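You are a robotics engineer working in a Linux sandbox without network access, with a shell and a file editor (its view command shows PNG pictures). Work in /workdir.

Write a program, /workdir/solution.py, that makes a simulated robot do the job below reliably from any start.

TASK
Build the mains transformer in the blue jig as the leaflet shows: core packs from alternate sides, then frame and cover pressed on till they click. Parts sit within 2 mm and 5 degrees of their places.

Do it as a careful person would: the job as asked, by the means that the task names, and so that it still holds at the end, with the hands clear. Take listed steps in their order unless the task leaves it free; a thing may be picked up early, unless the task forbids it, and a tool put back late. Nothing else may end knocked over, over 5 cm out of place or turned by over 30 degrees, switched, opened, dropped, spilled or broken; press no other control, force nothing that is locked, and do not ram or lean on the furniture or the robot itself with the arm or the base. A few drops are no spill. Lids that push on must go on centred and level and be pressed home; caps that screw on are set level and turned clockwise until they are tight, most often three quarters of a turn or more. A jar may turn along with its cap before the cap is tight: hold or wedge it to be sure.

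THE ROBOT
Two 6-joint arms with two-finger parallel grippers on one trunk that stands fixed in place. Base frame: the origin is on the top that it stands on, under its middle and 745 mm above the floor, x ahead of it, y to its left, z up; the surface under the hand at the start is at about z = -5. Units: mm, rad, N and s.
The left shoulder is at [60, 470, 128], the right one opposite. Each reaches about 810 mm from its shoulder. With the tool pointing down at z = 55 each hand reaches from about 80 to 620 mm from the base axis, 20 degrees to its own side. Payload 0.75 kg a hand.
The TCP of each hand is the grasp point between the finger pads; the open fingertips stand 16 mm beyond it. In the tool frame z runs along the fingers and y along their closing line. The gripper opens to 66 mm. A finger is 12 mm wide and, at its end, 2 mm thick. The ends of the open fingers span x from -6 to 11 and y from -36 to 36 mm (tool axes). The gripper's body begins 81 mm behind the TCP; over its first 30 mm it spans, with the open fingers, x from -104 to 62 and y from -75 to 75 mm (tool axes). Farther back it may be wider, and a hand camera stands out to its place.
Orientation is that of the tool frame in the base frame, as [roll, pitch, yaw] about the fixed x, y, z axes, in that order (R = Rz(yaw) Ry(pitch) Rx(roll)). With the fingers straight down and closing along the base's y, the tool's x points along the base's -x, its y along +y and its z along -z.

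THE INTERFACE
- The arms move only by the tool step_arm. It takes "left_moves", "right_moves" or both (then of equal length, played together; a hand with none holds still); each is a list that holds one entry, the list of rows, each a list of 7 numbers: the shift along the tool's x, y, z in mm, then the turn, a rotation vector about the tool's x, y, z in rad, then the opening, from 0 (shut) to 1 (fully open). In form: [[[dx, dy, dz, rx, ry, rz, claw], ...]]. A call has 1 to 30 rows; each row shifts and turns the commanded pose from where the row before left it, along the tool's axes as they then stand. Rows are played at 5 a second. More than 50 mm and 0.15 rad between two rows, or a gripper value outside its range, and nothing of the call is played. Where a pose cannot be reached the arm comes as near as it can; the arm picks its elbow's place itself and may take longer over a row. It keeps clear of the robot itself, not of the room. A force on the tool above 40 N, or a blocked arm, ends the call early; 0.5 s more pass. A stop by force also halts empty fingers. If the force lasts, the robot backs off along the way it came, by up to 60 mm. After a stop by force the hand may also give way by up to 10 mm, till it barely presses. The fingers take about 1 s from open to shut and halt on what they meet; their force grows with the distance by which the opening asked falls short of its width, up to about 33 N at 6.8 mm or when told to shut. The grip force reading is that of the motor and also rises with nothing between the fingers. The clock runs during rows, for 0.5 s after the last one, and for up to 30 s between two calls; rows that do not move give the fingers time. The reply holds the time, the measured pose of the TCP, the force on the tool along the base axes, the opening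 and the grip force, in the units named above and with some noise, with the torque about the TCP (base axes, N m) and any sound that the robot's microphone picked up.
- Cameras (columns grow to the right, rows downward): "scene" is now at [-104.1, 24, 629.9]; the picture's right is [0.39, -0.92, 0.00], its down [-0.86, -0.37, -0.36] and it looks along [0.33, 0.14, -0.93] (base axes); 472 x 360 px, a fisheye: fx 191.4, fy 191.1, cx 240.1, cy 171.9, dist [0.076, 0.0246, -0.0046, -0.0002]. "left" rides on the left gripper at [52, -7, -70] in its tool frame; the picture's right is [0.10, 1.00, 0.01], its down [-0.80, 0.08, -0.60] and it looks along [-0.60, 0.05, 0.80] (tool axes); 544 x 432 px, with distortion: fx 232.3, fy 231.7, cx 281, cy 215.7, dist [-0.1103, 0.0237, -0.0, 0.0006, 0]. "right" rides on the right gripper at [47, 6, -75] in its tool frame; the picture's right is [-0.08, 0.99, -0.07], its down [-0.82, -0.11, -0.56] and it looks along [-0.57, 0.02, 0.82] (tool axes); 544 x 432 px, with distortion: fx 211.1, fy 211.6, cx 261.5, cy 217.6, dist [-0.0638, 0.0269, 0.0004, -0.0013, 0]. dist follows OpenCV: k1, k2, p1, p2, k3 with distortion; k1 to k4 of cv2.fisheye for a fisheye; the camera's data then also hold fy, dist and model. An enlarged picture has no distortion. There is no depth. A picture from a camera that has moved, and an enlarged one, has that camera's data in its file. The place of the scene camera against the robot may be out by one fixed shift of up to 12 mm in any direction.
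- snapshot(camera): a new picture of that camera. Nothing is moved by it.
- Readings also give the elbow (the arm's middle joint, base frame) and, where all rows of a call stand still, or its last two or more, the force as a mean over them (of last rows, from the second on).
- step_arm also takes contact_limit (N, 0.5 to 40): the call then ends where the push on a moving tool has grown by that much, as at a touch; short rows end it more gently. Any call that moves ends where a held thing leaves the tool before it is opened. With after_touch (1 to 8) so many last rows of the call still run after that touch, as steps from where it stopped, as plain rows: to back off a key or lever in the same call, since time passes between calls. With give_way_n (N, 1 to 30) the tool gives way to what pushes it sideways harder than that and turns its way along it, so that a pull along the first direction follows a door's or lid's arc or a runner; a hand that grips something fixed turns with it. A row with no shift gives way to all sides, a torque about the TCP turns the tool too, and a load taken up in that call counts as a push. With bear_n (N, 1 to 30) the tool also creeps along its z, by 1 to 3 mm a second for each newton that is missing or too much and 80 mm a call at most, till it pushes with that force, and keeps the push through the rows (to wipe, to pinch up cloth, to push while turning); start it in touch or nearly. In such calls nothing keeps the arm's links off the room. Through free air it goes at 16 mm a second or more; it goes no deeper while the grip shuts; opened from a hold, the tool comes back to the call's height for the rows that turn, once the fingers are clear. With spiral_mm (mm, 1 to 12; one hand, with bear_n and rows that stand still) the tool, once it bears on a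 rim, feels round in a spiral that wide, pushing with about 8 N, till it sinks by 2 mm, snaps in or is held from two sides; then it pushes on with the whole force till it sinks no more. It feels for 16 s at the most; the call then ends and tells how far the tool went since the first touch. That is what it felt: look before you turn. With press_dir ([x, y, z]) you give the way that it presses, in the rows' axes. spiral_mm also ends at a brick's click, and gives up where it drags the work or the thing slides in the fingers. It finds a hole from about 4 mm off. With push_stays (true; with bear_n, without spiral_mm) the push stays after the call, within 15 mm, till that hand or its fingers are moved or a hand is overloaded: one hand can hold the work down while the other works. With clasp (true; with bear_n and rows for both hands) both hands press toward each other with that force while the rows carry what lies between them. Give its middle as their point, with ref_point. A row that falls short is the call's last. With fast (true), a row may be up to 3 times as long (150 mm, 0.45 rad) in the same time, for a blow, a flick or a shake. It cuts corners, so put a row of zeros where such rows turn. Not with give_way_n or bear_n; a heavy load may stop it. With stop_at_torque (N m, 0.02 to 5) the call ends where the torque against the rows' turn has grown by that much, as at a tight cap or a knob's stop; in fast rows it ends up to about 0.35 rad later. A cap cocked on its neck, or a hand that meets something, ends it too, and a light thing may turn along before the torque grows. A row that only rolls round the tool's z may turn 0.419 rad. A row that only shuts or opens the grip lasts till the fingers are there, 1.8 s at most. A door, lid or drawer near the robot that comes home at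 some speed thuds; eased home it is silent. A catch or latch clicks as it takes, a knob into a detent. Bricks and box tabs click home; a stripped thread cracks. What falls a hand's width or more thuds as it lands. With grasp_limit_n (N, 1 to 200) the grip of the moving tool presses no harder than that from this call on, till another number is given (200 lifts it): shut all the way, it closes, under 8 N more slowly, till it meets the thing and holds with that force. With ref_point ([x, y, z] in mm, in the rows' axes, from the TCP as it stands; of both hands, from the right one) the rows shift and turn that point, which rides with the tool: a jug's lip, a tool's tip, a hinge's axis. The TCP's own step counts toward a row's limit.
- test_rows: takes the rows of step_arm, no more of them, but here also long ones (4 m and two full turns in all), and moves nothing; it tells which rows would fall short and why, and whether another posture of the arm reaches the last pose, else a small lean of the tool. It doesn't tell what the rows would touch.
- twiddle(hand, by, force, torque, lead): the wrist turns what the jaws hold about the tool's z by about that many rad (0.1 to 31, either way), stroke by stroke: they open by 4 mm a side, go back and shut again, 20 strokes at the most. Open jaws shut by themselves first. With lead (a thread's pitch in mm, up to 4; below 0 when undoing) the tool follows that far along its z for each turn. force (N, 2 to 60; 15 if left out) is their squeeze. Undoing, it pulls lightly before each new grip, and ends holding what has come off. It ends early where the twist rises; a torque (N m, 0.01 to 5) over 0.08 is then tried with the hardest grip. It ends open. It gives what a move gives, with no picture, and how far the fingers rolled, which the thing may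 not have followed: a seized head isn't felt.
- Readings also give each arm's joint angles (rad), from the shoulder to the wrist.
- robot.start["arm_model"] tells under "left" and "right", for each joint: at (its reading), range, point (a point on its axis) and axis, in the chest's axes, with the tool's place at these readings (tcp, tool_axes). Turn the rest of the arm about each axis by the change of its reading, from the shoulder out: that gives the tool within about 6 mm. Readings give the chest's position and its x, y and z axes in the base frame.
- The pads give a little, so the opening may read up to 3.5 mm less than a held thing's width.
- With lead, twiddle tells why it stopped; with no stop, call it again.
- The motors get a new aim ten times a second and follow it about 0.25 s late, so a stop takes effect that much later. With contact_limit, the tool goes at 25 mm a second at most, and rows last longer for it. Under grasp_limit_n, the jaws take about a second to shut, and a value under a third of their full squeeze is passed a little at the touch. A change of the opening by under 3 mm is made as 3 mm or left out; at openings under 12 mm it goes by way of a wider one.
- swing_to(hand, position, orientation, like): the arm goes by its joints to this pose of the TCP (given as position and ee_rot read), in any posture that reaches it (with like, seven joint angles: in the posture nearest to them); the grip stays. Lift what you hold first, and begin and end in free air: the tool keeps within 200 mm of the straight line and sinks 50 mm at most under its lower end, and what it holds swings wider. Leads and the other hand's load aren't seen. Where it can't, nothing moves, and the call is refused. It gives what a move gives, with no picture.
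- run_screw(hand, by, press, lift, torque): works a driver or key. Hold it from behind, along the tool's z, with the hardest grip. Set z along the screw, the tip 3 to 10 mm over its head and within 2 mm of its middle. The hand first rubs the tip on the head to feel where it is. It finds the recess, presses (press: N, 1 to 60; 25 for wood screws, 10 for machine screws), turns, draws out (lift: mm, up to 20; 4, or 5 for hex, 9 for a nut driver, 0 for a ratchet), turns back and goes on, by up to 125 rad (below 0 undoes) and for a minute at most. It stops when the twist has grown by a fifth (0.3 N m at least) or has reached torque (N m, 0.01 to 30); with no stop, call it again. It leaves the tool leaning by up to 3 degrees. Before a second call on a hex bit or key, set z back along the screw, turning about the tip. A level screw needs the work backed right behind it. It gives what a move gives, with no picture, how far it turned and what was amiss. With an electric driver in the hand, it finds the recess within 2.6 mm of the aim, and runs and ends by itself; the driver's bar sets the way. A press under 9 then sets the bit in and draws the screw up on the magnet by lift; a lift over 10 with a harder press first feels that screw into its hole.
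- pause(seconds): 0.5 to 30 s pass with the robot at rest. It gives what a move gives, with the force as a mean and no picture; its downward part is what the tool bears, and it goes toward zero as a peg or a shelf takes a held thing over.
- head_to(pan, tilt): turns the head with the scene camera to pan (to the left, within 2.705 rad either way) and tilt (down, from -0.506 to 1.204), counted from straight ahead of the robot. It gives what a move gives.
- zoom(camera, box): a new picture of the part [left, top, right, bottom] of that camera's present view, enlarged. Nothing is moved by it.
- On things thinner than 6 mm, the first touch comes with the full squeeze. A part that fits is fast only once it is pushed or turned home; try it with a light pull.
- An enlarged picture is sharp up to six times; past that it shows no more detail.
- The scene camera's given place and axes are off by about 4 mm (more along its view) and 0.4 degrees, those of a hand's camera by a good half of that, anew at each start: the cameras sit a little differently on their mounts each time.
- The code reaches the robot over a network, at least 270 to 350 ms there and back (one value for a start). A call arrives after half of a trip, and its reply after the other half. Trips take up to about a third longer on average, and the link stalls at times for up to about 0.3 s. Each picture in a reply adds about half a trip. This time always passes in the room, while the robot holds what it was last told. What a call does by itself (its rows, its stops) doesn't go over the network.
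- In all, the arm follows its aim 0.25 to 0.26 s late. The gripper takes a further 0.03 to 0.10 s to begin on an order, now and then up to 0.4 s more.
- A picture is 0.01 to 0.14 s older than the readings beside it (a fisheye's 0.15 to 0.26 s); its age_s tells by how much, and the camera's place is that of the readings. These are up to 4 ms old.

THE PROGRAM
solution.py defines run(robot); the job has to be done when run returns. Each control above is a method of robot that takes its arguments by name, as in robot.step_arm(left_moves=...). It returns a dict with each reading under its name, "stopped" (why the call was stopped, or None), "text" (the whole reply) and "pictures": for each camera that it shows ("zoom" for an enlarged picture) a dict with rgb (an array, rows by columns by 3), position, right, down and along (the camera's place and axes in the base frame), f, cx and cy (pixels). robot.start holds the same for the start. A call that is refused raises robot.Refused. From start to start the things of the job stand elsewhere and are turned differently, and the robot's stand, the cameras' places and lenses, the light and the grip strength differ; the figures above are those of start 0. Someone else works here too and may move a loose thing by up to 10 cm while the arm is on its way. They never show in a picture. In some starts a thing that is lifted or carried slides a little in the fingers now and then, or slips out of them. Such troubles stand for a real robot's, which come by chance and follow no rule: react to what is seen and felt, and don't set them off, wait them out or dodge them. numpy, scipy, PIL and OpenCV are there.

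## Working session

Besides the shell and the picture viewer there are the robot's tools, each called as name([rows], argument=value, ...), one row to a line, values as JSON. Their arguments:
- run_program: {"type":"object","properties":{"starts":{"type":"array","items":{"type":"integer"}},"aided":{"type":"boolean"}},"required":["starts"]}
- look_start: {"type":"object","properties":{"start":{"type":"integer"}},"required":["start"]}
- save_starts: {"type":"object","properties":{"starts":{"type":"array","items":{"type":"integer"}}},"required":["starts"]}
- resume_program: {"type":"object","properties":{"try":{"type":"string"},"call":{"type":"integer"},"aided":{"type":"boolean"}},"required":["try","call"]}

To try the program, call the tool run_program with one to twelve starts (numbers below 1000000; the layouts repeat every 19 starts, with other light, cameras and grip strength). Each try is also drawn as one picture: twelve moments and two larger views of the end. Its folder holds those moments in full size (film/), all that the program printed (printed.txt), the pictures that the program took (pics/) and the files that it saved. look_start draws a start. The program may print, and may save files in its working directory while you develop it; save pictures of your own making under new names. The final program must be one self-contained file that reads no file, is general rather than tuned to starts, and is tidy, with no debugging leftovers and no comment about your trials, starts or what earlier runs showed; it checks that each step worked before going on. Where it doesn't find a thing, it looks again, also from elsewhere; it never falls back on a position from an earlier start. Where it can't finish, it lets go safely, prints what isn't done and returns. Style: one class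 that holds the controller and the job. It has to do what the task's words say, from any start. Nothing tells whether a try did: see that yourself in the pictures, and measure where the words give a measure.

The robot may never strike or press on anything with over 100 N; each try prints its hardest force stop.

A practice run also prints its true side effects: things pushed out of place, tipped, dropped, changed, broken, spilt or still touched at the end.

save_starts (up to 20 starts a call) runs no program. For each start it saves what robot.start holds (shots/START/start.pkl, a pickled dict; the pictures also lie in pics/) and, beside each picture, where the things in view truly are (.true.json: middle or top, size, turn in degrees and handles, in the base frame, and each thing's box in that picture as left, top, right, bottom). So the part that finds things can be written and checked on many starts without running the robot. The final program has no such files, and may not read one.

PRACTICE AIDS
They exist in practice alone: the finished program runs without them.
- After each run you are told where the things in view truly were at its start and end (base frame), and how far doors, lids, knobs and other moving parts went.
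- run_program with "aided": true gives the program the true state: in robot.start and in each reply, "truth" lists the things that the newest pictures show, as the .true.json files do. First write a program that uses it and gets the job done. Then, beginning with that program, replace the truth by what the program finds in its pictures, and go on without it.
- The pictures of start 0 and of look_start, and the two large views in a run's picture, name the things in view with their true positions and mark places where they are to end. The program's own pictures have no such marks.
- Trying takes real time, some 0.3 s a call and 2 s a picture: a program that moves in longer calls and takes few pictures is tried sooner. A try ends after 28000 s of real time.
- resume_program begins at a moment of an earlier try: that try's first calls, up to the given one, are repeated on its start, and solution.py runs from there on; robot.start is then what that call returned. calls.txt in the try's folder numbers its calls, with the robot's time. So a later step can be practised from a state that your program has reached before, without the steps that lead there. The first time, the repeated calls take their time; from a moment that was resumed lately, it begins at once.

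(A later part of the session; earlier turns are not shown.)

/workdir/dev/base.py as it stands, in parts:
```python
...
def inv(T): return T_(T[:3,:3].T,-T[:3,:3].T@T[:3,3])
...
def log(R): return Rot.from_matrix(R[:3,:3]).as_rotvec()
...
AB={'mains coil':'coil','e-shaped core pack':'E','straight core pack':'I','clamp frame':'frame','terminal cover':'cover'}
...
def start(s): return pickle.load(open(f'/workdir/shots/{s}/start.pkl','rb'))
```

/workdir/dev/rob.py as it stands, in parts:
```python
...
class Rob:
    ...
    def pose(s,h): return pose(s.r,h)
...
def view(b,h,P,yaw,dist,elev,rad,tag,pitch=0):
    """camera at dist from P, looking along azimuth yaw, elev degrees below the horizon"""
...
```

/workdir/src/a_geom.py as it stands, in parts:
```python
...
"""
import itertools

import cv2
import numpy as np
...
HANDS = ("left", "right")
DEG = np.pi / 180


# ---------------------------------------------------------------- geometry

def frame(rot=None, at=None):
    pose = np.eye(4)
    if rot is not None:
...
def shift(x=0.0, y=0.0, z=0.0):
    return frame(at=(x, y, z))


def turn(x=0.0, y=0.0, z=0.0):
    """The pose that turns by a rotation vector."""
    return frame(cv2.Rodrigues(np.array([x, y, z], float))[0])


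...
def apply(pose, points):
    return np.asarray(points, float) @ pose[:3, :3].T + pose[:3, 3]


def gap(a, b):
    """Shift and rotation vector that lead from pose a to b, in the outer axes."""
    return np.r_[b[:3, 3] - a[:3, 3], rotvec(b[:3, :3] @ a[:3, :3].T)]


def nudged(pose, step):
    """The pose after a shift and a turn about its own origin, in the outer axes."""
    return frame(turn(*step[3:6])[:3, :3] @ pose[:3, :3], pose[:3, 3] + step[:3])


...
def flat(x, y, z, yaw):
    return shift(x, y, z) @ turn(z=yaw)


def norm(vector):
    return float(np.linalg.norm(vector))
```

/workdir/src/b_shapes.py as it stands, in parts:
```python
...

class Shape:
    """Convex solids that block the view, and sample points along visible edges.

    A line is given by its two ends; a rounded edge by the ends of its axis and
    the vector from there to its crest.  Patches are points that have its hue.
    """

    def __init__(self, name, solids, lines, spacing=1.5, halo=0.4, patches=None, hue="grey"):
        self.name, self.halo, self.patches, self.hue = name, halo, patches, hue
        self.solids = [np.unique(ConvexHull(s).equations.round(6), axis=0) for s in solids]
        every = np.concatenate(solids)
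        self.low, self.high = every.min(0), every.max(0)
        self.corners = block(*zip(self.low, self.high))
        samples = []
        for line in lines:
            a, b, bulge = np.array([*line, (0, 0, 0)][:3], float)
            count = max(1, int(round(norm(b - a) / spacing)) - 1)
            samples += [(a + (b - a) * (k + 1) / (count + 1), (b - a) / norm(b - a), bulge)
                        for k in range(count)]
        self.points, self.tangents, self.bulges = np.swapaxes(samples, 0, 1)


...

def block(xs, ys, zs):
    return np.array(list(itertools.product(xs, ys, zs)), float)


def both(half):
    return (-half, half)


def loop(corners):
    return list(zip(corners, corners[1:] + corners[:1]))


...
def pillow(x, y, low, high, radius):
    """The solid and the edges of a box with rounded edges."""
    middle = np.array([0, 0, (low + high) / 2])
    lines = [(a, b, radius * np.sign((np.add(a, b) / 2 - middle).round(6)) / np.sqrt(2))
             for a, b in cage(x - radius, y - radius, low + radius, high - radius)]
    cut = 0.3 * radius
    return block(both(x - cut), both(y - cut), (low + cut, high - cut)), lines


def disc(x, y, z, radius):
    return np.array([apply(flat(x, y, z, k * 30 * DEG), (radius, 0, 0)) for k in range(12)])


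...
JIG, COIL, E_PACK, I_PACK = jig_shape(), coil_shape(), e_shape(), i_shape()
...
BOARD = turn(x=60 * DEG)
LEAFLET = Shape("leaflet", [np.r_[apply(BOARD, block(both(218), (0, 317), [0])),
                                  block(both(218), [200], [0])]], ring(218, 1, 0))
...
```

View /workdir/start0/pics/000_right.png

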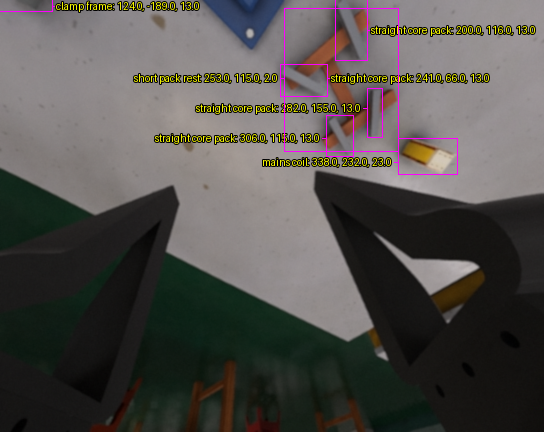

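```bash
cd /workdir && python - <<'E'
import pickle,json
L=pickle.load(open('runs/016_start1/log.pkl','rb'))
m=[l for l in L if l[0]=='move']
print(m[1][1]['text']); print({k:v for k,v in m[1][1].items() if k not in('text','truth') and 'right' not in k})
d=json.load(open('shots/0/pics/000_scene.true.json')); print(d.keys()); seen=set()
for t in d['things']:
    if t['name'] not in seen: print(t); seen.add(t['name'])
print(pickle.load(open('shots/0/start.pkl','rb'))['arm_model']['left'])
E
ls runs/014_start0 runs/013_start0
```

```text
time: 4.0
left_position: [318.9, 470.4, 309.3]
left_ee_rot: [3.141, -0.012, 3.14]
left_force: [-0.5, -0.2, -3.9]
left_wrist_torque: [0.01, -0.07, -0.03]
left_opening: 66.0
left_grip_force: 0.0
left_joint angles: [0.0, -0.29, 0.0, 1.602, 0.0, 1.841, -0.003]
left_elbow: [31.4, 469.9, 432.9]
right_position: [394.2, -468.1, 201.9]
right_ee_rot: [-3.141, -0.021, -3.14]
right_force: [-0.4, 0.6, 0.8]
right_wrist_torque: [-0.07, 0.04, -0.04]
right_opening: 66.0
right_grip_force: 0.0
right_joint angles: [0.005, -0.065, 0.0, 1.735, 0.0, 1.492, 0.003]
right_elbow: [100.1, -470.1, 431.4]
left joints allow a turn about the tool's z of: [2.967, -2.967]
chest position: [-0.1, -0.0, 127.8]
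chest axes: [[1.0, 0.0, 0.0], [0.0, 1.0, 0.0], [0.0, 0.0, 1.0]]
head pan, tilt: [0.559, 1.201]
{'stopped': None, 'time': 4.0, 'left_position': [318.9, 470.4, 309.3], 'left_ee_rot': [3.141, -0.012, 3.14], 'left_force': [-0.5, -0.2, -3.9], 'left_wrist_torque': [0.01, -0.07, -0.03], 'left_opening': 66.0, 'left_grip_force': 0.0, 'left_joint angles': [0.0, -0.29, 0.0, 1.602, 0.0, 1.841, -0.003], 'left_elbow': [31.4, 469.9, 432.9], "left joints allow a turn about the tool's z of": [2.967, -2.967], 'chest position': [-0.1, -0.0, 127.8], 'chest axes': [[1.0, 0.0, 0.0], [0.0, 1.0, 0.0], [0.0, 0.0, 1.0]], 'head pan, tilt': [0.559, 1.201]}
dict_keys(['time_s', 'things'])
{'name': 'mains coil', 'centre': [338.0, 232.0, 23.0], 'size': [26.0, 35.0, 56.0], 'yaw': 157.0, 'tilt': 0, 'foot_top_z': [-5.0, 51.0], 'box': [228, 104, 239, 120]}
{'name': 'e-shaped core pack', 'centre': [-100.0, -210.0, 13.0], 'size': [36.0, 54.0, 8.0], 'yaw': 28.0, 'tilt': 0, 'foot_top_z': [9.0, 17.0], 'box': [298, 264, 318, 279]}
{'name': 'straight core pack', 'centre': [241.0, 66.0, 13.0], 'size': [9.0, 54.0, 8.0], 'yaw': 152.0, 'tilt': 0, 'foot_top_z': [9.0, 17.0], 'box': [259, 142, 271, 154]}
{'name': 'clamp frame', 'centre': [124.0, -189.0, 13.0], 'size': [52.0, 54.0, 35.0], 'yaw': 32.0, 'tilt': 0, 'foot_top_z': [-5.0, 30.0], 'box': [312, 194, 335, 214]}
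{'name': 'terminal cover', 'centre': [243.0, 409.0, 3.0], 'size': [29.0, 33.0, 15.0], 'yaw': 55.0, 'tilt': 0, 'foot_top_z': [-5.0, 10.0], 'box': [179, 115, 189, 124]}
{'name': 'short pack rest', 'centre': [253.0, 115.0, 2.0], 'size': [104.0, 98.0, 14.0], 'yaw': 33.0, 'tilt': 0, 'foot_top_z': [-5.0, 9.0], 'box': [238, 127, 269, 157]}
{'at': [0.17157, -0.32376, 0.0, 1.60343, -0.0014, 1.87972, 0.17], 'range': [[-3.05433, 3.05433], [-1.81514, 1.22173], [0.0, 0.0], [0.03491, 3.10669], [-3.05433, 3.05433], [-1.8326, 2.19911], [-3.05433, 3.05433]], 'point': [[60.0, 470.0, -48.0], [60.0, 470.0, 0.0], [60.0, 470.0, 0.0], [21.6, 476.7, 303.4], [210.3, 443.9, 360.8], [304.7, 427.6, 389.5], [302.9, 428.0, 284.8]], 'axis': [[0.0, 0.0, -1.0], [0.1708, 0.9853, 0.0], [0.0, 0.0, 0.0], [0.1708, 0.9853, 0.0], [-0.9438, 0.1636, -0.2871], [0.1704, 0.9854, 0.0013], [0.0172, -0.0043, 0.9998]], 'slides': [False, False, False, False, False, False, False], 'tcp': [301.4, 428.4, 189.8], 'tool_axes': [[-0.9999, 0.0004, 0.0164], [0.0005, 1.0, 0.0043], [-0.0164, 0.0043, -0.9999]]}
runs/013_start0:
calls.txt
film
film.png
out.pkl
pics
printed.txt
solution.py

runs/014_start0:
calls.txt
film
film.png
out.pkl
pics
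printed.txt
solution.py
```

```bash
cd /workdir && cat > solution.py <<'E'
import sys; sys.path.insert(0,'/workdir/dev')
from rob import *
def run(robot):
    r=robot.step_arm(left_moves=[[[5,0,0,0,0,.02,1]]*2])
    for row in ([.04,0,0,0,0,.0004],[.06,0,0,0,0,.0007],[.14,0,0,0,0,.0013],[.004,0,0,0,0,.00004],[-.26,0,0,0,0,.00016]):
        P=pose(r,'left')
        for i in range(8): r=robot.step_arm(left_moves=[[row+[1]]*30])
        D=inv(P)@pose(r,'left'); print(row,D[:3,3]/240,log(D)/240*1e3)
    for rows in ([[0,0,10,0,0,0,1]],[[0,0,10,0,0,0,1],[0,0,0,0,0,3.1,1],[-900,0,0,0,0,0,1]]):
        t=robot.test_rows(left_moves=[rows]); print({k:v for k,v in t.items() if k!='truth'})
E
```

```text
(no output)
```

run_program(starts=[0], aided=true)

```text
start 0: the program ran to its end; ended at 274 s after 43 calls; force stops 0; side effects: none; picture: runs/018_start0/film.png
truly, at the start (base frame, mm): mains coil middle [338.0, 232.0, 23.0], turned 157.0 degrees; e-shaped core pack middle [-100.0, -210.0, 13.0], turned 28.0 degrees; straight core pack middle [241.0, 66.0, 13.0], turned 152.0 degrees; e-shaped core pack middle [-21.0, -169.0, 13.0], turned 28.0 degrees; straight core pack middle [306.0, 115.0, 13.0], turned 123.0 degrees; e-shaped core pack middle [-143.0, -128.0, 13.0], turned 28.0 degrees; straight core pack middle [200.0, 116.0, 13.0], turned 123.0 degrees; e-shaped core pack middle [-75.0, -79.0, 13.0], turned -104.0 degrees; straight core pack middle [282.0, 155.0, 13.0], turned -83.0 degrees; clamp frame middle [124.0, -189.0, 13.0], turned 32.0 degrees; terminal cover middle [243.0, 409.0, 3.0], turned 55.0 degrees; short pack rest middle [253.0, 115.0, 2.0], turned 33.0 degrees
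truly, at the end (base frame, mm): mains coil middle [338.0, 232.0, 23.0], turned 157.0 degrees; e-shaped core pack middle [-100.0, -210.0, 13.0], turned 28.0 degrees; straight core pack middle [241.0, 66.0, 13.0], turned 152.0 degrees; e-shaped core pack middle [-21.0, -169.0, 13.0], turned 28.0 degrees; straight core pack middle [306.0, 115.0, 13.0], turned 123.0 degrees; e-shaped core pack middle [-143.0, -128.0, 13.0], turned 28.0 degrees; straight core pack middle [200.0, 116.0, 13.0], turned 123.0 degrees; e-shaped core pack middle [-75.0, -79.0, 13.0], turned -104.0 degrees; straight core pack middle [282.0, 155.0, 13.0], turned -83.0 degrees; clamp frame middle [124.0, -189.0, 13.0], turned 32.0 degrees; terminal cover middle [243.0, 409.0, 3.0], turned 55.0 degrees; short pack rest middle [253.0, 115.0, 2.0], turned 33.0 degrees
[0.04, 0, 0, 0, 0, 0.0004] [ 0.01 -0.    0.  ] [-0.01  0.02  0.35]
[0.06, 0, 0, 0, 0, 0.0007] [0.1  0.01 0.  ] [ 0.   -0.    0.73]
[0.14, 0, 0, 0, 0, 0.0013] [ 0.1   0.02 -0.  ] [ 0.01 -0.    1.21]
[0.004, 0, 0, 0, 0, 4e-05] [-0.  0.  0.] [0. 0. 0.]
[-0.26, 0, 0, 0, 0, 0.00016] [-0.28 -0.01  0.01] [0.   0.03 0.2 ]
{'stopped': None, 'text': 'every row is in reach', 'every row is in reach': '', 'pictures': {}}
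{'stopped': None, 'text': 'left hand would fall short: row 2, 3 (row 2: joint 6 at its end (1 is at the shoulder); short by 1.0 mm and 0.401 rad; no clear posture reaches the last pose from here)', 'left hand would fall short': 'row 2, 3 (row 2: joint 6 at its end (1 is at the shoulder); short by 1.0 mm and 0.401 rad; no clear posture reaches the last pose from here)', 'pictures': {}}
```

```bash
cd /workdir && cat runs/013_start0/solution.py; tail -20 runs/013_start0/printed.txt | cut -c1-200; echo; cat runs/012_start0/solution.py | tail -32;  tail -12 runs/012_start0/printed.txt | cut -c1-200
```

```text
import sys; sys.path.insert(0,'/workdir/dev')
from rob import *
import lib
def run(robot):
    b=Rob(robot); h='right'
    arm=lib.Arm(robot.start['arm_model'][h],[0,0,128])
    out=[]
    def play(qs,tag,**kw):
        rows=[]
        for q in qs:
            T=arm.forward(q); rows+=b.rows(b.cmd[h],T,1,n=1); b.cmd[h]=T
        rows=[[0. if abs(x)<1e-9 else x for x in r] for r in rows]
        b.upd(robot.step_arm(right_moves=[rows],**kw))
        out.append((tag,np.array(qs),b.pose(h),np.delete(b.r[h+'_joint angles'],2),b.r['text']))
    try:
        T=down(200,-60,100,70)
        b.go(h,T,still=2)
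        r=b.upd(robot.swing_to(hand=h,position=list(map(float,T[:3,3])),orientation=list(map(float,Rot.from_matrix(T[:3,:3]).as_euler('xyz')))))
        q0=arm.inverse(b.cmd[h]); D=np.array([6,12,6,5,4,10])*1e-3; E=np.eye(6)*1e-3
        play([q0+D*1.5*(1-k/12)*(-1)**k for k in range(12)]+[q0],'d')
        for k in range(16): play([q0],'zero')
        for k in range(16): play([q0+4*E[5],q0],'k5')
        for k in range(16): play([q0+5*E[0],q0],'k0')
        for k in range(16): play([q0+5*E[1],q0],'k1')
        for k in range(16): play([q0+5*E[1],q0,q0],'k1s')
        R=[*range(0,16),*range(14,-16,-2),-10,-5,0]
        for k in R: play([q0+k*E[4]],'r4')
        for k in R: play([q0+k*E[4]]*3,'r4s')
        for k in R: play([q0+k*E[4]+5*E[0],q0+k*E[4]],'r4k0')
        for k in R: play([q0+k*E[4]],'r4cl',contact_limit=35)
        for k in R: play([q0+k*E[4]],'r4fast',fast=True)
        for k in R: play([q0+k*E[4]],'r4gw',give_way_n=30)
    finally: pickle.dump(out,open('out.pkl','wb'))
    rad=np.array([np.cos(q0[0]),np.sin(q0[0]),0])
    for tag in dict.fromkeys(o[0] for o in out):
        O=[o for o in out if o[0]==tag]
        print(tag,'j4',' '.join(f'{(o[3][4]-q0[4])*1e3:.0f}' for o in O))
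d j4 1
zero j4 1 1 1 1 1 1 1 1 1 1 1 1 1 1 1 1
k5 j4 1 1 1 1 1 1 1 1 1 1 1 1 1 1 1 1
k0 j4 1 1 1 1 1 1 1 1 1 1 1 1 3 3 3 3
k1 j4 4 1 1 1 1 1 1 1 1 1 1 1 1 1 1 1
k1s j4 1 1 1 3 3 1 1 1 1 1 1 1 1 1 1 1
r4 j4 1 1 1 1 1 1 4 4 4 6 6 6 17 17 17 17 17 17 18 6 8 8 10 10 6 6 -4 -4 -4 -4 -4 -4 -4 8
r4s j4 10 10 10 10 10 10 10 10 10 10 10 10 20 20 20 20 20 20 20 20 10 10 10 10 10 10 3 3 3 3 -13 -6 3 3
r4k0 j4 3 3 13 11 10 8 10 10 10 18 17 17 17 17 17 25 25 25 25 11 11 11 11 13 13 13 13 -3 -3 -3 -3 -3 6 4
r4cl j4 4 4 11 11 11 11 11 11 11 22 22 22 22 22 22 22 22 22 22 22 22 22 13 13 13 13 11 11 11 10 1 -1 4 11
r4fast j4 11 11 11 11 17 18 18 18 18 18 18 24 25 25 25 25 25 25 25 25 22 22 22 22 22 22 6 6 6 6 6 6 6 13
r4gw j4 13 13 13 13 13 20 20 20 20 20 20 20 29 29 29 29 29 29 29 27 27 27 27 20 20 20 20 13 13 13 13 11 10 13

import sys; sys.path.insert(0,'/workdir/dev')
from rob import *
import lib
def run(robot):
    b=Rob(robot); h='right'
    arm=lib.Arm(robot.start['arm_model'][h],[0,0,128])
    print(arm.range)
    out=[]
    def play(qs,tag):
        rows=[]
        for q in qs:
            T=arm.forward(q); rows+=b.rows(b.cmd[h],T,1,n=1); b.cmd[h]=T
        b.upd(robot.step_arm(right_moves=[rows]))
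        out.append((tag,np.array(qs),arm.inverse(b.pose(h)),np.delete(b.r[h+'_joint angles'],2),b.r['text']))
        return out[-1][2]
    try:
        T=down(200,-60,100,70)
        b.go(h,T,still=2)
        r=b.upd(robot.swing_to(hand=h,position=list(map(float,T[:3,3])),orientation=list(map(float,Rot.from_matrix(T[:3,:3]).as_euler('xyz')))))
        print(r['text'])
        q0=arm.inverse(b.cmd[h]); D=np.array([6,12,6,5,4,10])*1e-3
        play([q0+D*1.5*(1-k/12)*(-1)**k for k in range(12)]+[q0],'d')
        for j in range(6):
            kick=np.zeros(6); kick[1 if j!=1 else 0]=8e-3 if j!=1 else 4e-3
            e=np.eye(6)[j]*1e-3; n=int(D[j]*1e3)
            for k in [*range(n-3,n+12),*range(14-n,-n-1,-1),0]:
                q=q0+k*e; play([q+kick/2,q-kick/2] if j!=1 else [q+kick,q-kick*.5],f'r{j}')
    finally: pickle.dump(out,open('out.pkl','wb'))
    for j in range(6):
        O=[o for o in out if o[0]==f'r{j}']
        print(j,'cmd',' '.join(f'{(o[1][-1][j]-q0[j])*1e3:5.1f}' for o in O))
        print(j,'got',' '.join(f'{(o[2][j]-q0[j])*1e3:5.1f}' for o in O))
0 cmd   3.0   4.0   5.0   6.0   7.0   8.0   9.0  10.0  11.0  12.0  13.0  14.0  15.0  16.0  17.0   8.0   7.0   6.0   5.0   4.0   3.0   2.0   1.0   0.0  -1.0  -2.0  -3.0  -4.0  -5.0  -6.0   0.0
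0 got  -1.4  -1.8  -0.4   1.8   1.9   3.9   4.0   6.1   5.9   5.9   7.1   6.9   8.3   8.5  10.8  10.5  11.2  10.6  10.8  10.8   8.7   9.3   7.2   4.8   5.2   5.2   5.1   3.3   1.2   1.5   1.9
1 cmd   9.0  10.0  11.0  12.0  13.0  14.0  15.0  16.0  17.0  18.0  19.0  20.0  21.0  22.0  23.0   2.0   1.0   0.0  -1.0  -2.0  -3.0  -4.0  -5.0  -6.0  -7.0  -8.0  -9.0 -10.0 -11.0 -12.0   0.0
1 got  19.1  22.0  21.7  21.7  21.7  21.6  21.6  22.3  22.6  22.6  22.6  23.0  25.8  27.5  26.7  26.7  26.7  26.7  26.0  27.2  23.7  23.7  23.7  24.3  23.1  20.4  20.3  21.0  20.2  15.4  14.9
2 cmd   3.0   4.0   5.0   6.0   7.0   8.0   9.0  10.0  11.0  12.0  13.0  14.0  15.0  16.0  17.0   8.0   7.0   6.0   5.0   4.0   3.0   2.0   1.0   0.0  -1.0  -2.0  -3.0  -4.0  -5.0  -6.0   0.0
2 got   8.3   8.9   9.4  10.8  10.2   9.5  13.3  15.5  15.4  15.8  14.8  15.3  18.0  18.2  20.4  19.6  20.4  18.7  15.9  16.4  14.5  12.0  12.7  11.0  10.8  11.2  10.8   9.1   4.0   1.6   2.5
3 cmd   2.0   3.0   4.0   5.0   6.0   7.0   8.0   9.0  10.0  11.0  12.0  13.0  14.0  15.0  16.0   9.0   8.0   7.0   6.0   5.0   4.0   3.0   2.0   1.0   0.0  -1.0  -2.0  -3.0  -4.0  -5.0   0.0
3 got  -1.2   1.1   1.1   1.1   4.3   4.3   6.4   6.4   6.4   7.3   9.6   9.6   9.6  11.8  11.7  11.8  11.7  11.7   6.4   4.3   4.3   4.3   4.3  -1.2  -1.1  -1.1  -1.1  -1.1  -1.1  -1.1  -1.1
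4 cmd   1.0   2.0   3.0   4.0   5.0   6.0   7.0   8.0   9.0  10.0  11.0  12.0  13.0  14.0  15.0  10.0   9.0   8.0   7.0   6.0   5.0   4.0   3.0   2.0   1.0   0.0  -1.0  -2.0  -3.0  -4.0   0.0
4 got   6.3   6.3   6.5   6.4   8.3  10.4  12.7  10.4  13.4  14.2  14.3  14.3  19.2  17.3  20.7  17.4  17.7  17.7  14.7  11.4  11.0  11.0   6.7   6.8   2.7   3.6   3.2   5.3   6.4   3.3   1.8
5 cmd   7.0   8.0   9.0  10.0  11.0  12.0  13.0  14.0  15.0  16.0  17.0  18.0  19.0  20.0  21.0   4.0   3.0   2.0   1.0   0.0  -1.0  -2.0  -3.0  -4.0  -5.0  -6.0  -7.0  -8.0  -9.0 -10.0   0.0
5 got   1.8   5.8   5.5   7.6   7.6   7.7  11.3  11.4  13.3  13.2  16.1  17.0  17.0  17.1  17.2  12.5  12.5   7.1   7.2   7.1   7.3   4.1   2.0   2.1   2.2   2.1   2.0  -3.3  -3.3  -3.3  -4.4
```

```bash
cd /workdir && mkdir -p old && cp -r src old/src1 && rm dev/cal.pkl && python - <<'E'
s=open('src/a_geom.py').read()
s=s.replace("import itertools\n","import itertools\nfrom collections import namedtuple\n")
s=s.replace('''DEG = np.pi / 180
''','''DEG = np.pi / 180

Shape = namedtuple("Shape", "name solids low high points tangents bulges patches hue halo")
Body = namedtuple("Body", "shape pose scale", defaults=[1.0])
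View = namedtuple("View", "picture pose f size tone maps")
Fit = namedtuple("Fit", "body support information")
''')
s+='''

def norms(vectors):
    return np.linalg.norm(vectors, axis=-1)


def between(a, b, share):
    return nudged(a, gap(a, b) * share)
'''
open('src/a_geom.py','w').write(s)

s=open('src/b_shapes.py').read()
a=s.index('class Shape'); b=s.index('def block(xs')
s=s[:a]+'''def make_shape(name, solids, lines=None, spacing=1.5, patches=None, hue="grey", halo=0.4):
    """A shape: convex solids that block the view, and sample points along its edges.

    A line is given by its two ends; a rounded edge by the ends of its axis and
    the vector from there to its crest.  Patches are points that have its hue.
    """
    samples = []
    for line in lines or [solids[0][:2]]:
        a, b, bulge = np.array([*line, (0, 0, 0)][:3], float)
        count = max(1, int(round(norm(b - a) / spacing)) - 1)
        samples += [(a + (b - a) * (k + 1) / (count + 1), (b - a) / norm(b - a), bulge)
                    for k in range(count)]
    planes = [np.unique(ConvexHull(s).equations.round(6), axis=0) for s in solids]
    every = np.concatenate(solids)
    return Shape(name, planes, every.min(0), every.max(0), *np.swapaxes(samples, 0, 1),
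                 patches, hue, halo)


'''+s[b:].replace('Shape(','make_shape(')
s=s[:s.index('LEAFLET =')]+'''LEAFLET = make_shape("leaflet", [np.r_[apply(BOARD, block(both(222), (-3, 320), [0])),
                                       block(both(222), [200], [0])]])
POLE = Body(make_shape("pole", [np.r_[disc(0, 0, -10, 56), disc(0, 0, 25, 56)],
                                np.r_[disc(0, 0, 0, 36), disc(-160, 0, 600, 36)]]), frame())
STAND = make_shape("arm stand", [block((-215, 125), both(115), (-140, -118)),
                                 np.r_[disc(0, 0, -128, 75), disc(0, 0, 60, 75)]])


def placed(body, pose):
    return body._replace(pose=pose)


def moved(body, by):
    return body._replace(pose=by @ body.pose)


def corners(body):
    return apply(body.pose, block(*zip(body.shape.low, body.shape.high)) * body.scale)


def middle(body):
    return apply(body.pose, (body.shape.low + body.shape.high) / 2 * body.scale)


def spun(body, angle):
    """The body, turned about the vertical through its middle."""
    return moved(body, flat(*middle(body), angle) @ frame(at=-middle(body)))


def clearance(body, points):
    """How far each point lies outside the body, at least."""
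    local = apply(inv(body.pose), points)
    return np.min([(local @ planes[:, :3].T + planes[:, 3] * body.scale).max(-1)
                   for planes in body.shape.solids], 0)


def overlap(a, b, margin=0.0):
    """Whether the outlines of two bodies on the table come within a margin of each other."""
    boxes = []
    for body in (a, b):
        centre, size, angle = cv2.minAreaRect(corners(body)[:, :2].astype(np.float32))
        boxes.append((centre, tuple(np.maximum(np.add(size, margin), 1)), angle))
    return cv2.rotatedRectangleIntersection(*boxes)[0] != cv2.INTERSECT_NONE


def hides(body, eye, points, grow=-0.05):
    """Which points the body, grown by a margin, hides from the eye."""
    back = inv(body.pose)
    eye = apply(back, eye) / body.scale
    rays = apply(back, points) / body.scale - eye
    hidden = np.zeros(len(rays), bool)
    for planes in body.shape.solids:
        rate = planes[:, :3] @ rays.T
        rate[np.abs(rate) < 1e-9] = 1e-9
        when = (grow - planes[:, 3] - planes[:, :3] @ eye)[:, None] / rate
        hidden |= np.where(rate < 0, when, 0).max(0) < np.where(rate > 0, when, 1).min(0)
    return hidden


def edges(body, eye):
    """Points and tangents of the body's edges as seen from the eye, and which of them exist."""
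    points = apply(body.pose, body.shape.points * body.scale)
    tangents = body.shape.tangents @ body.pose[:3, :3].T
    bulges = body.shape.bulges @ body.pose[:3, :3].T * body.scale
    aside = np.cross(points - eye, tangents)
    aside /= norms(aside)[:, None] + 1e-9
    radius, lean = norms(bulges), (aside * bulges).sum(1)
    return (points + aside * (np.sign(lean) * radius)[:, None], tangents,
            np.abs(lean) >= 0.707 * radius)
'''
s=s.replace("""    middle = np.array([0, 0, (low + high) / 2])""","""    centre = np.array([0, 0, (low + high) / 2])""").replace("/ 2 - middle).round","/ 2 - centre).round")
s=s.replace("def loop(corners):\n    return list(zip(corners, corners[1:] + corners[:1]))","def loop(points):\n    return list(zip(points, points[1:] + points[:1]))")
open('src/b_shapes.py','w').write(s)
E
cat > src/c_vision.py <<'E'
# ------------------------------------------------------------------ vision

BINS = 12


def project(picture, points):
    """Pixels of points given in the camera's own frame, with its distortion."""
    x, y, z = np.moveaxis(np.asarray(points, float), -1, 0)
    k = picture.get("dist")
    if picture.get("model") == "fisheye":
        radius = np.hypot(x, y) + 1e-9
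        angle = np.arctan2(radius, z)
        gain = angle * np.polyval([*k[::-1], 1], angle ** 2) / radius
    else:
        gain = 1 / np.maximum(z, 1.0)
        if k is not None:
            square = np.minimum((x * x + y * y) * gain ** 2, 4)
            gain = gain * (1 + k[0] * square + k[1] * square ** 2)
    return np.stack([picture["f"] * gain * x + picture["cx"],
                     picture.get("fy", picture["f"]) * gain * y + picture["cy"]], -1)


def camera_pose(picture):
    u, _, v = np.linalg.svd(np.array([picture[k] for k in ("right", "down", "along")]).T)
    return frame(u @ v, picture["position"])


def make_view(picture, pose):
    """A picture without distortion, and the pose of its camera."""
    tone = np.log(picture["rgb"].astype(np.float32) + 25)
    grey = tone.mean(2, keepdims=True)
    return View(picture, pose, picture["f"], np.array(tone.shape[1::-1]),
                cv2.GaussianBlur(grey + 1.6 * (tone - grey), (0, 0), 0.8), {})


def pixels(view, points):
    return project(view.picture, apply(inv(view.pose), points))


def depth(view, points):
    return (points - view.pose[:3, 3]) @ view.pose[:3, 2]


def density(view, body):
    """Pixels to a mm at the body."""
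    return view.f / max(depth(view, middle(body)), 40)


def inside(view, uv, border=3):
    return ((uv > border) & (uv < view.size - 1 - border)).all(-1)


def colours(view, points):
    uv = pixels(view, points)
    uv = np.round(uv[inside(view, uv, 0)]).astype(int)
    return view.picture["rgb"][uv[:, 1], uv[:, 0]].astype(float)


def across(view, points, tangents):
    """Pixels, unit normals in the picture, and pixels to a mm along each edge."""
    uv = pixels(view, points)
    along = pixels(view, points + 0.1 * tangents) - uv
    length = norms(along) + 1e-9
    return uv, along[:, ::-1] * [-1, 1] / length[:, None], 10 * length


def outline(view, body, others=(), clip=True, apart=0.0):
    """Points and tangents of the body's edges that the camera can see past the others.

    Creases that run within apart (pixels) of a contour are left out.
    """
    eye = view.pose[:3, 3]
    points, tangents, keep = edges(body, eye)
    sight = (points - eye) / norms(points - eye)[:, None]
    keep &= (depth(view, points) > 15) & (inside(view, pixels(view, points)) | (not clip))
    keep &= np.abs((sight * tangents).sum(1)) < 0.97
    for other, grow in [(body, -0.05)] + [(b, b.shape.halo) for b in others]:
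        keep[keep] = ~hides(other, eye, points[keep], grow)
    points, tangents, sight = points[keep], tangents[keep], sight[keep]
    if not (apart and len(points)):
        return points, tangents
    crease = hides(body, eye, points + 0.8 * sight, -0.02)
    uv, normals, stretch = across(view, points, tangents)
    to = uv[~crease] - uv[crease][:, None]
    normal = normals[crease][:, None]
    beside = ((np.abs((normals[~crease] * normal).sum(2)) > 0.95)
              & (np.abs((to * normal).sum(2)) < apart)
              & (np.abs((to[..., ::-1] * normal) @ [1, -1]) < 1.5 * stretch[crease, None] + 1))
    crease[crease] = beside.any(1)
    return points[~crease], tangents[~crease]


def crossings(view, uv, normals, stretch, reach):
    """Offsets (pixels) and strengths (0 to 1) of the picture's edges along each normal."""
    steps = np.arange(-reach - 2, reach + 3, dtype=np.float32)
    along = normals[:, ::-1] * [1, -1] * np.clip(0.45 * stretch, 0.8, 3.5)[:, None]
    profile = 0
    for tap in range(-2, 3):
        grid = (uv + tap * along)[:, None] + steps[:, None] * normals[:, None]
        profile = profile + cv2.remap(view.tone, grid.astype(np.float32), None,
                                      cv2.INTER_LINEAR, borderMode=cv2.BORDER_REPLICATE)
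    slope = norms(profile[:, 2:] - profile[:, :-2]) / 10
    base = cv2.morphologyEx(slope, cv2.MORPH_OPEN, np.ones((1, 9), np.uint8))[:, 1:-1]
    before, here, after = slope[:, :-2], slope[:, 1:-1], slope[:, 2:]
    peak = (here > before) & (here >= after)
    rise = (here - 0.7 * base) ** 2
    offsets = peak * 0.5 * (after - before) / (np.abs(2 * here - before - after) + 1e-9)
    return steps[2:-2] + offsets, peak * rise / (rise + 0.012 ** 2)


def edge_maps(view, shrink):
    """For each direction, how strongly an edge of it passes each coarse pixel."""
    if shrink not in view.maps:
        tone = cv2.GaussianBlur(view.tone, (0, 0), 1.0 if shrink > 2 else 0.6)
        gx, gy = cv2.Sobel(tone, cv2.CV_32F, 1, 0) / 8, cv2.Sobel(tone, cv2.CV_32F, 0, 1) / 8
        xx, yy, xy = (gx * gx).sum(2), (gy * gy).sum(2), (gx * gy).sum(2)
        slope, angle = np.sqrt(xx + yy), 0.5 * np.arctan2(2 * xy, xx - yy)
        rows, cols = np.indices(slope.shape, np.float32)
        near, far = [[cv2.remap(slope, cols + d * np.cos(angle), rows + d * np.sin(angle),
                                cv2.INTER_LINEAR, borderMode=cv2.BORDER_REPLICATE)
                      for d in both(step)] for step in (1.6, 4.0)]
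        rise = np.maximum(slope - np.minimum(*far), 0) ** 2
        strength = (slope >= np.maximum(*near)) * rise / (rise + 0.008 ** 2)
        width, height = view.size // shrink
        maps = []
        for way in np.arange(BINS, dtype=np.float32) * np.float32(np.pi / BINS):
            thin = strength * np.exp(9 * (np.cos(2 * (angle - way)) - 1))
            thick = cv2.dilate(thin, np.ones((shrink | 1, shrink | 1), np.uint8))
            small = cv2.resize(thick[:height * shrink, :width * shrink], (width, height),
                               interpolation=cv2.INTER_AREA)
            maps.append(cv2.GaussianBlur(small, (0, 0), 0.7))
        view.maps[shrink] = np.array(maps)
    return view.maps[shrink]


def sweep(view, guesses, others, reach, keep=3, cell=1.0, apart=3.0, least=0.0):
    """Slides each guess across the picture by up to reach (mm); gives the best bodies."""
    fine = density(view, guesses[0])
    shrink = int(np.clip(round(fine * cell), 1, 8))
    span = int(np.ceil(reach * fine / shrink))
    maps = np.pad(edge_maps(view, shrink), ((0, 0), (2 * span, 2 * span), (2 * span, 2 * span)))
    found = []
    for body in guesses:
        points, tangents = outline(view, body, others, clip=False)
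        if len(points) < 8:
            continue
        pick = slice(None, None, max(1, len(points) // 120))
        uv, normals, _ = across(view, points[pick], tangents[pick])
        ways = np.round(np.arctan2(normals[:, 1], normals[:, 0]) * BINS / np.pi).astype(int) % BINS
        total = np.zeros((2 * span + 1, 2 * span + 1), np.float32)
        for (col, row), way in zip(np.floor((uv + 0.5) / shrink).astype(int) + span, ways):
            if 0 <= col < maps.shape[2] - 2 * span and 0 <= row < maps.shape[1] - 2 * span:
                total += maps[way, row:row + 2 * span + 1, col:col + 2 * span + 1]
        stride = view.pose[:3, :2] * shrink * depth(view, points).mean() / view.f
        for _ in range(2):
            row, col = np.unravel_index(total.argmax(), total.shape)
            found.append((total[row, col] / len(uv),
                          moved(body, frame(at=stride @ [col - span, row - span]))))
            total[max(row - 2, 0):row + 3, max(col - 2, 0):col + 3] = 0
    best = []
    for score, body in sorted(found, key=lambda item: -item[0]):
        if len(best) == keep or score < least:
            break
        if all(np.abs(corners(body) - corners(b)).max() > apart for b in best):
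            best.append(body)
    return best


def spread(place, height, tilt, yaw, scale=1e-5):
    """The covariance of a pose (three shifts, three turns) and of its scale."""
    return np.diag(np.square([place, place, height, tilt, tilt, yaw, scale]))


def fit(view, body, others, doubt, prior=None, reach=2.0):
    """Fits a body to the edges in a view; doubt is the covariance of the prior pose."""
    prior = body if prior is None else placed(body, prior)
    stiffness = np.linalg.inv(doubt)
    for wide, narrow in ((reach, reach / 2), (reach / 2, reach / 5), (reach / 5, 0)):
        points, tangents = outline(view, body, others, apart=2.5 + 1.5 * wide * density(view, body))
        if len(points) < 8:
            return Fit(body, 0.0, stiffness)
        uv, normals, stretch = across(view, points, tangents)
        local = apply(inv(view.pose), points)
        fine = view.f / local[:, 2]
        slant = -(normals * local[:, :2]).sum(1) / local[:, 2]
        pull = (np.c_[normals, slant] * fine[:, None]) @ view.pose[:3, :3].T
        lever = points - body.pose[:3, 3]
        rates = np.c_[pull, np.cross(lever, pull), (lever * pull).sum(1)]
        offsets, strengths = crossings(view, uv, normals, stretch,
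                                       int(np.clip(2.2 * wide * np.median(fine), 6, 60)))
        share = np.clip(stretch / fine, 0.2, 1)
        strayed = np.r_[gap(prior.pose, body.pose), np.log(body.scale / prior.scale)]
        step = np.zeros(7)
        for blur in np.linspace(wide, narrow, 8):
            sigma = np.hypot(0.7, (0.6 * blur + 0.12) * fine)
            miss = offsets - (rates @ step)[:, None]
            likely = strengths * np.exp(-0.5 * (miss / sigma[:, None]) ** 2)
            mass = likely.sum(1)
            weight = share * mass / (mass + 0.25) / sigma ** 2
            information = (rates.T * weight) @ rates
            drive = rates.T @ (weight * (likely * miss).sum(1) / (mass + 1e-9))
            step += np.linalg.solve(information + stiffness, drive - stiffness @ (strayed + step))
        body = Body(body.shape, nudged(body.pose, step), body.scale * np.exp(step[6]))
    return Fit(body, np.average(likely.max(1), weights=share), information)
E
cat > src/e_search.py <<'E'
# ------------------------------------------------------------------ search

def table_plan(picture, xs, ys, height):
    """The points of a level grid, and the logarithm of the picture's colour at each."""
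    grid = block(xs, ys, [height])
    uv = project(picture, apply(inv(camera_pose(picture)), grid)).reshape(len(xs), -1, 2)
    rgb = cv2.remap(picture["rgb"], uv.astype(np.float32), None, cv2.INTER_LINEAR)
    return grid, np.log(rgb + 12.0)


def blue_slabs(picture, white, height, count=4):
    """Poses of the blue patches that come nearest to the jig in size."""
    line = np.arange(-700, 700, 5.0)
    grid, tone = table_plan(picture, line, line, height)
    red, green, blue = np.moveaxis(tone - white, 2, 0)
    blue = np.clip(np.minimum(blue - red, 2.5 * (blue - green)) * 6 - 0.9, 0, 1).astype(np.float32)
    blue[hides(POLE, picture["position"], grid).reshape(blue.shape)] = 0
    around, yaws = block(*[np.arange(-26, 27) * 5] * 2, [0]), np.arange(0, 180, 4) * DEG
    scores = []
    for yaw in yaws:
        out = (np.abs(apply(turn(z=-yaw), around)[:, :2]) - JIG.high[:2]).max(1).reshape(53, 53)
        inner, outer = out < 0, (out > 0) & (out < 25)
        scores.append(cv2.filter2D(blue, -1, inner / inner.sum() - outer / outer.sum()).ravel())
    best, which, slabs = np.max(scores, 0), np.argmax(scores, 0), []
    for _ in range(count):
        k = best.argmax()
        slabs.append(flat(*grid[k], yaws[which[k]]))
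        best[norms(grid - grid[k]) < 100] = -1
    return slabs


E
python - <<'E'
s=open('/workdir/old/src1/e_search.py').read()
a=s.index('def find_leaflet'); b=s.index('def grounded')
open('/workdir/src/e_search.py','a').write(s[a:b].replace("np.linalg.norm(facing, axis=1)","norms(facing)")+'''def hues(rgb, white):
    """For each hue that the parts have, which of the colours are of it."""
    tone = np.log(rgb + 12) - white
    warm, red = tone[:, 0] - tone[:, 2], tone[:, 0] - tone[:, 1]
    return {"yellow": (warm > 0.3) & (red < 0.4 * warm),
            "orange": (warm > 0.5) & (red > 0.3 * warm),
            "grey": (np.abs(warm) < 0.3) & (np.abs(red) < 0.2) & (tone.mean(1) > -1.7)}


def hue_share(view, body, others, white):
    """The share of the body's visible patches that have its colour."""
    if body.shape.patches is None:
        return 1.0
    points = apply(body.pose, body.shape.patches * body.scale)
    for other in (body, *others):
        points = points[~hides(other, view.pose[:3, 3], points, -0.3)]
    rgb = colours(view, points)
    if len(rgb) < 2:
        return 0.7
    light = np.log(rgb + 12).mean(1)
    even = (np.abs(light - np.median(light)) < 0.2) | (body.shape.hue != "grey")
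    return np.mean(hues(rgb, white)[body.shape.hue] & even)


def likeness(view, body, others, white):
    """How much the picture shows this body: its edges of every direction, and its colour."""
    points, tangents = outline(view, body, others, apart=2.5)
    if len(points) < 25:
        return 0.0
    offsets, strengths = crossings(view, *across(view, points, tangents), 6)
    width = np.hypot(0.9, 0.3 * density(view, body))
    hits = (strengths * np.exp(-0.5 * (offsets / width) ** 2)).max(1)
    along = np.abs(tangents @ body.pose[:3, :3]) > 0.9
    level = [hits[along[:, k]].mean() for k in range(3)
             if abs(body.pose[2, k]) < 0.7 and along[:, k].sum() > 3]
    return (hits.mean() + min(level, default=0)) / 2 * (
        0.3 + 0.7 * hue_share(view, body, others, white))


def grounded(view, body, height):
    """The body, slid along the line of sight until its lowest point is at this height."""
    sight = middle(body) - view.pose[:3, 3]
    return moved(body, frame(at=sight * (height - corners(body)[:, 2].min()) / sight[2]))


def search(view, body, reach, others, white, keep=2, spin=np.pi):
    """Looks for a body at its height, within reach of where it is given.

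    It may be turned about the vertical by up to spin.  Gives (likeness, body) pairs.
    """
    height = corners(body)[:, 2].min()
    if body.shape is not E_PACK and abs(body.pose[2, 2]) > 0.9:
        spin = min(spin, np.pi / 2)
    found = []
    for rough in sweep(view, [spun(body, a) for a in np.arange(-spin, spin, 7.5 * DEG)], others,
                       reach, keep, 1.7, apart=12, least=0.18):
        rough = grounded(view, rough, height)
        for guess in sweep(view, [spun(rough, k * 2.5 * DEG) for k in range(-2, 3)], others,
                           5, 1, 0.8):
            seen = fit(view, grounded(view, guess, height), others, spread(10, 3, 0.01, 0.1),
                       reach=max(1.5, 2 / density(view, guess))).body
            shown = len(outline(view, seen, others)[0]) / (
                len(outline(view, seen, clip=False)[0]) + 1)
            found.append((likeness(view, seen, others, white) * min(1, 0.3 + shown), seen))
    return found
''')
E
cat > src/d_arm.py <<'E'
# --------------------------------------------------------------- kinematics

UPPER_ARM, FOREARM, HAND = np.array([59.55, 0, 300.0]), 300.0, 199.8
JOINT_LOW = np.array([-2.9, -1.7, 0.15, -2.9, 0.15, -2.9])
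JOINT_HIGH = np.array([2.9, 1.1, 2.98, 2.9, 2.07, 2.9])
PARKED = np.array([0, -0.3, 1.6, 0, 1.84, 0])
STIFFNESS = np.array([32, 60, 170, 20, 65, 10]) * 1e3
STICTION = np.array([6.5, 11, 7, 5, 4, 9]) * 1e-3
DOWN = turn(y=np.pi)

# Spheres (link, x, y, z, radius) that cover the arm; link 6 is the tool.
SPHERES = np.array(
    [(1, 0, 0, z, 48) for z in (100, 160, 220, 280)]
    + [(2, 0, 0, z, 45) for z in (0, 60, 120, 180, 240, 300)]
    + [(6, x, 0, z, 30) for x in (-76, -38, 0, 34) for z in (-109, -140)]
    + [(6, 0, y, -100, 22) for y in (-55, -30, 30, 55)])


def links(shoulder, q):
    """Poses of the six links, each at its joint, and of the tool."""
    steps = (flat(*shoulder, q[0]), turn(y=q[1]), frame(at=UPPER_ARM) @ turn(y=q[2]),
             turn(z=q[3]), shift(z=FOREARM) @ turn(y=q[4]), turn(z=q[5]), shift(z=HAND))
    return np.array(list(itertools.accumulate(steps, np.matmul)))


def forward(shoulder, q):
    return links(shoulder, q)[-1]


def jacobian(shoulder, q, point=None):
    """How a point that rides with the tool shifts and turns with each joint."""
    poses = links(shoulder, q)
    axes = poses[range(6), :3, (2, 1, 1, 2, 1, 2)]
    point = poses[6, :3, 3] if point is None else point
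    return np.c_[np.cross(axes, point - poses[:6, :3, 3]), axes].T


def inverse(shoulder, tool):
    """Joint angles with the elbow up; the arm is stretched where it is too short."""
    x, y, z = tool[:3, 3] - HAND * tool[:3, 2] - shoulder
    upper, far = norm(UPPER_ARM), norm((x, y, z))
    cosine = np.clip((far ** 2 - upper ** 2 - FOREARM ** 2) / (2 * upper * FOREARM), -1, 1)
    bend, kink = np.arccos(cosine), np.arctan2(UPPER_ARM[0], UPPER_ARM[2])
    lift = np.arctan2(FOREARM * np.sin(bend), upper + FOREARM * cosine)
    q = [np.arctan2(y, x), np.arctan2(np.hypot(x, y), z) - lift - kink, bend + kink]
    w = (turn(z=q[0]) @ turn(y=q[1] + q[2]))[:3, :3].T @ tool[:3, :3]
    return np.array(q + [np.arctan2(w[1, 2], w[0, 2]), np.arccos(np.clip(w[2, 2], -1, 1)),
                         np.arctan2(w[2, 1], -w[2, 0])])


def within_range(q):
    return bool(((q > JOINT_LOW) & (q < JOINT_HIGH)).all())
E
sed -i 's/-1.7, 0.15, -2.9/-1.7, 0.55, -2.9/' src/d_arm.py
cat > dev/lib.py <<'E'
import glob,pickle,json,time,sys,os
for _f in sorted(glob.glob('/workdir/src/[a-z]_*.py')): exec(compile(open(_f).read(),_f,'exec'))
from base import save,tile,start,truth,AB,loadpic
from base import pose as rpose
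np.set_printoptions(precision=2,suppress=True,linewidth=170)
def draw(view,bodies,others=(),k=1.0,stretch=True,col=(0,255,0),im=None):
    if im is None:
        im=view.picture['rgb'].astype(float)
        if stretch:
            lo,hi=np.percentile(im,[0.5,99.5]); im=(im-lo)/(hi-lo+1e-9)*255
        im=cv2.resize(np.clip(im,0,255).astype(np.uint8),None,fx=k,fy=k,interpolation=cv2.INTER_CUBIC if k>1 else cv2.INTER_AREA)
    for b in bodies:
        P,T=outline(view,b,others)
        for u in (pixels(view,P)+.5)*k-.5: cv2.circle(im,(int(u[0]*16),int(u[1]*16)),10,col,-1,cv2.LINE_AA,4)
    return im
def pics(run,s='*'):
    return [l for l in pickle.load(open(glob.glob(f'/workdir/runs/{run:03d}_start{s}/log.pkl')[0],'rb')) if l[0]=='pic']
E
python - <<'E'
import sys; sys.path.insert(0,'/workdir/dev')
from lib import *
S=np.array([60,470,128.])
for r in (150,200,300,400,500,550,570,590):
  for z in (10,60,150,300): print(r,z,inverse(S,shift(60+r,470,z)@DOWN),end='  ')
  print()
E
```

```text
150 10 [ 0.   -0.38  2.77  0.    0.75  0.  ]  150 60 [ 0.   -0.55  2.67  0.    1.03  0.  ]  150 150 [ 0.   -0.69  2.42  0.    1.41  0.  ]  150 300 [ 0.   -0.65  1.89  0.    1.9   0.  ]  
200 10 [ 0.   -0.19  2.61  0.    0.73  0.  ]  200 60 [ 0.   -0.35  2.52  0.    0.97  0.  ]  200 150 [ 0.   -0.5   2.31  0.    1.34  0.  ]  200 300 [ 0.   -0.49  1.8   0.    1.84  0.  ]  
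300 10 [0.   0.09 2.26 0.   0.79 0.  ]  300 60 [ 0.   -0.02  2.19  0.    0.97  0.  ]  300 150 [ 0.   -0.16  2.01  0.    1.29  0.  ]  300 300 [ 0.   -0.17  1.52  0.    1.79  0.  ]  
400 10 [0.   0.35 1.86 0.   0.93 0.  ]  400 60 [0.   0.26 1.8  0.   1.08 0.  ]  400 150 [0.   0.16 1.63 0.   1.35 0.  ]  400 300 [0.   0.18 1.09 0.   1.87 0.  ]  
500 10 [0.   0.64 1.36 0.   1.15 0.  ]  500 60 [0.   0.57 1.29 0.   1.27 0.  ]  500 150 [0.   0.52 1.08 0.   1.54 0.  ]  500 300 [0.   0.74 0.2  0.   2.21 0.  ]  
550 10 [0.   0.82 1.01 0.   1.31 0.  ]  550 60 [0.   0.78 0.93 0.   1.44 0.  ]  550 150 [0.   0.79 0.61 0.   1.75 0.  ]  550 300 [0.   0.78 0.2  0.   2.17 0.  ]  
570 10 [0.   0.92 0.83 0.   1.39 0.  ]  570 60 [0.   0.89 0.72 0.   1.53 0.  ]  570 150 [0.   1.   0.2  0.   1.94 0.  ]  570 300 [0.   0.8  0.2  0.   2.15 0.  ]  
590 10 [0.   1.06 0.56 0.   1.52 0.  ]  590 60 [0.   1.09 0.33 0.   1.72 0.  ]  590 150 [0.   1.02 0.2  0.   1.93 0.  ]  590 300 [0.   0.81 0.2  0.   2.13 0.  ]  
```

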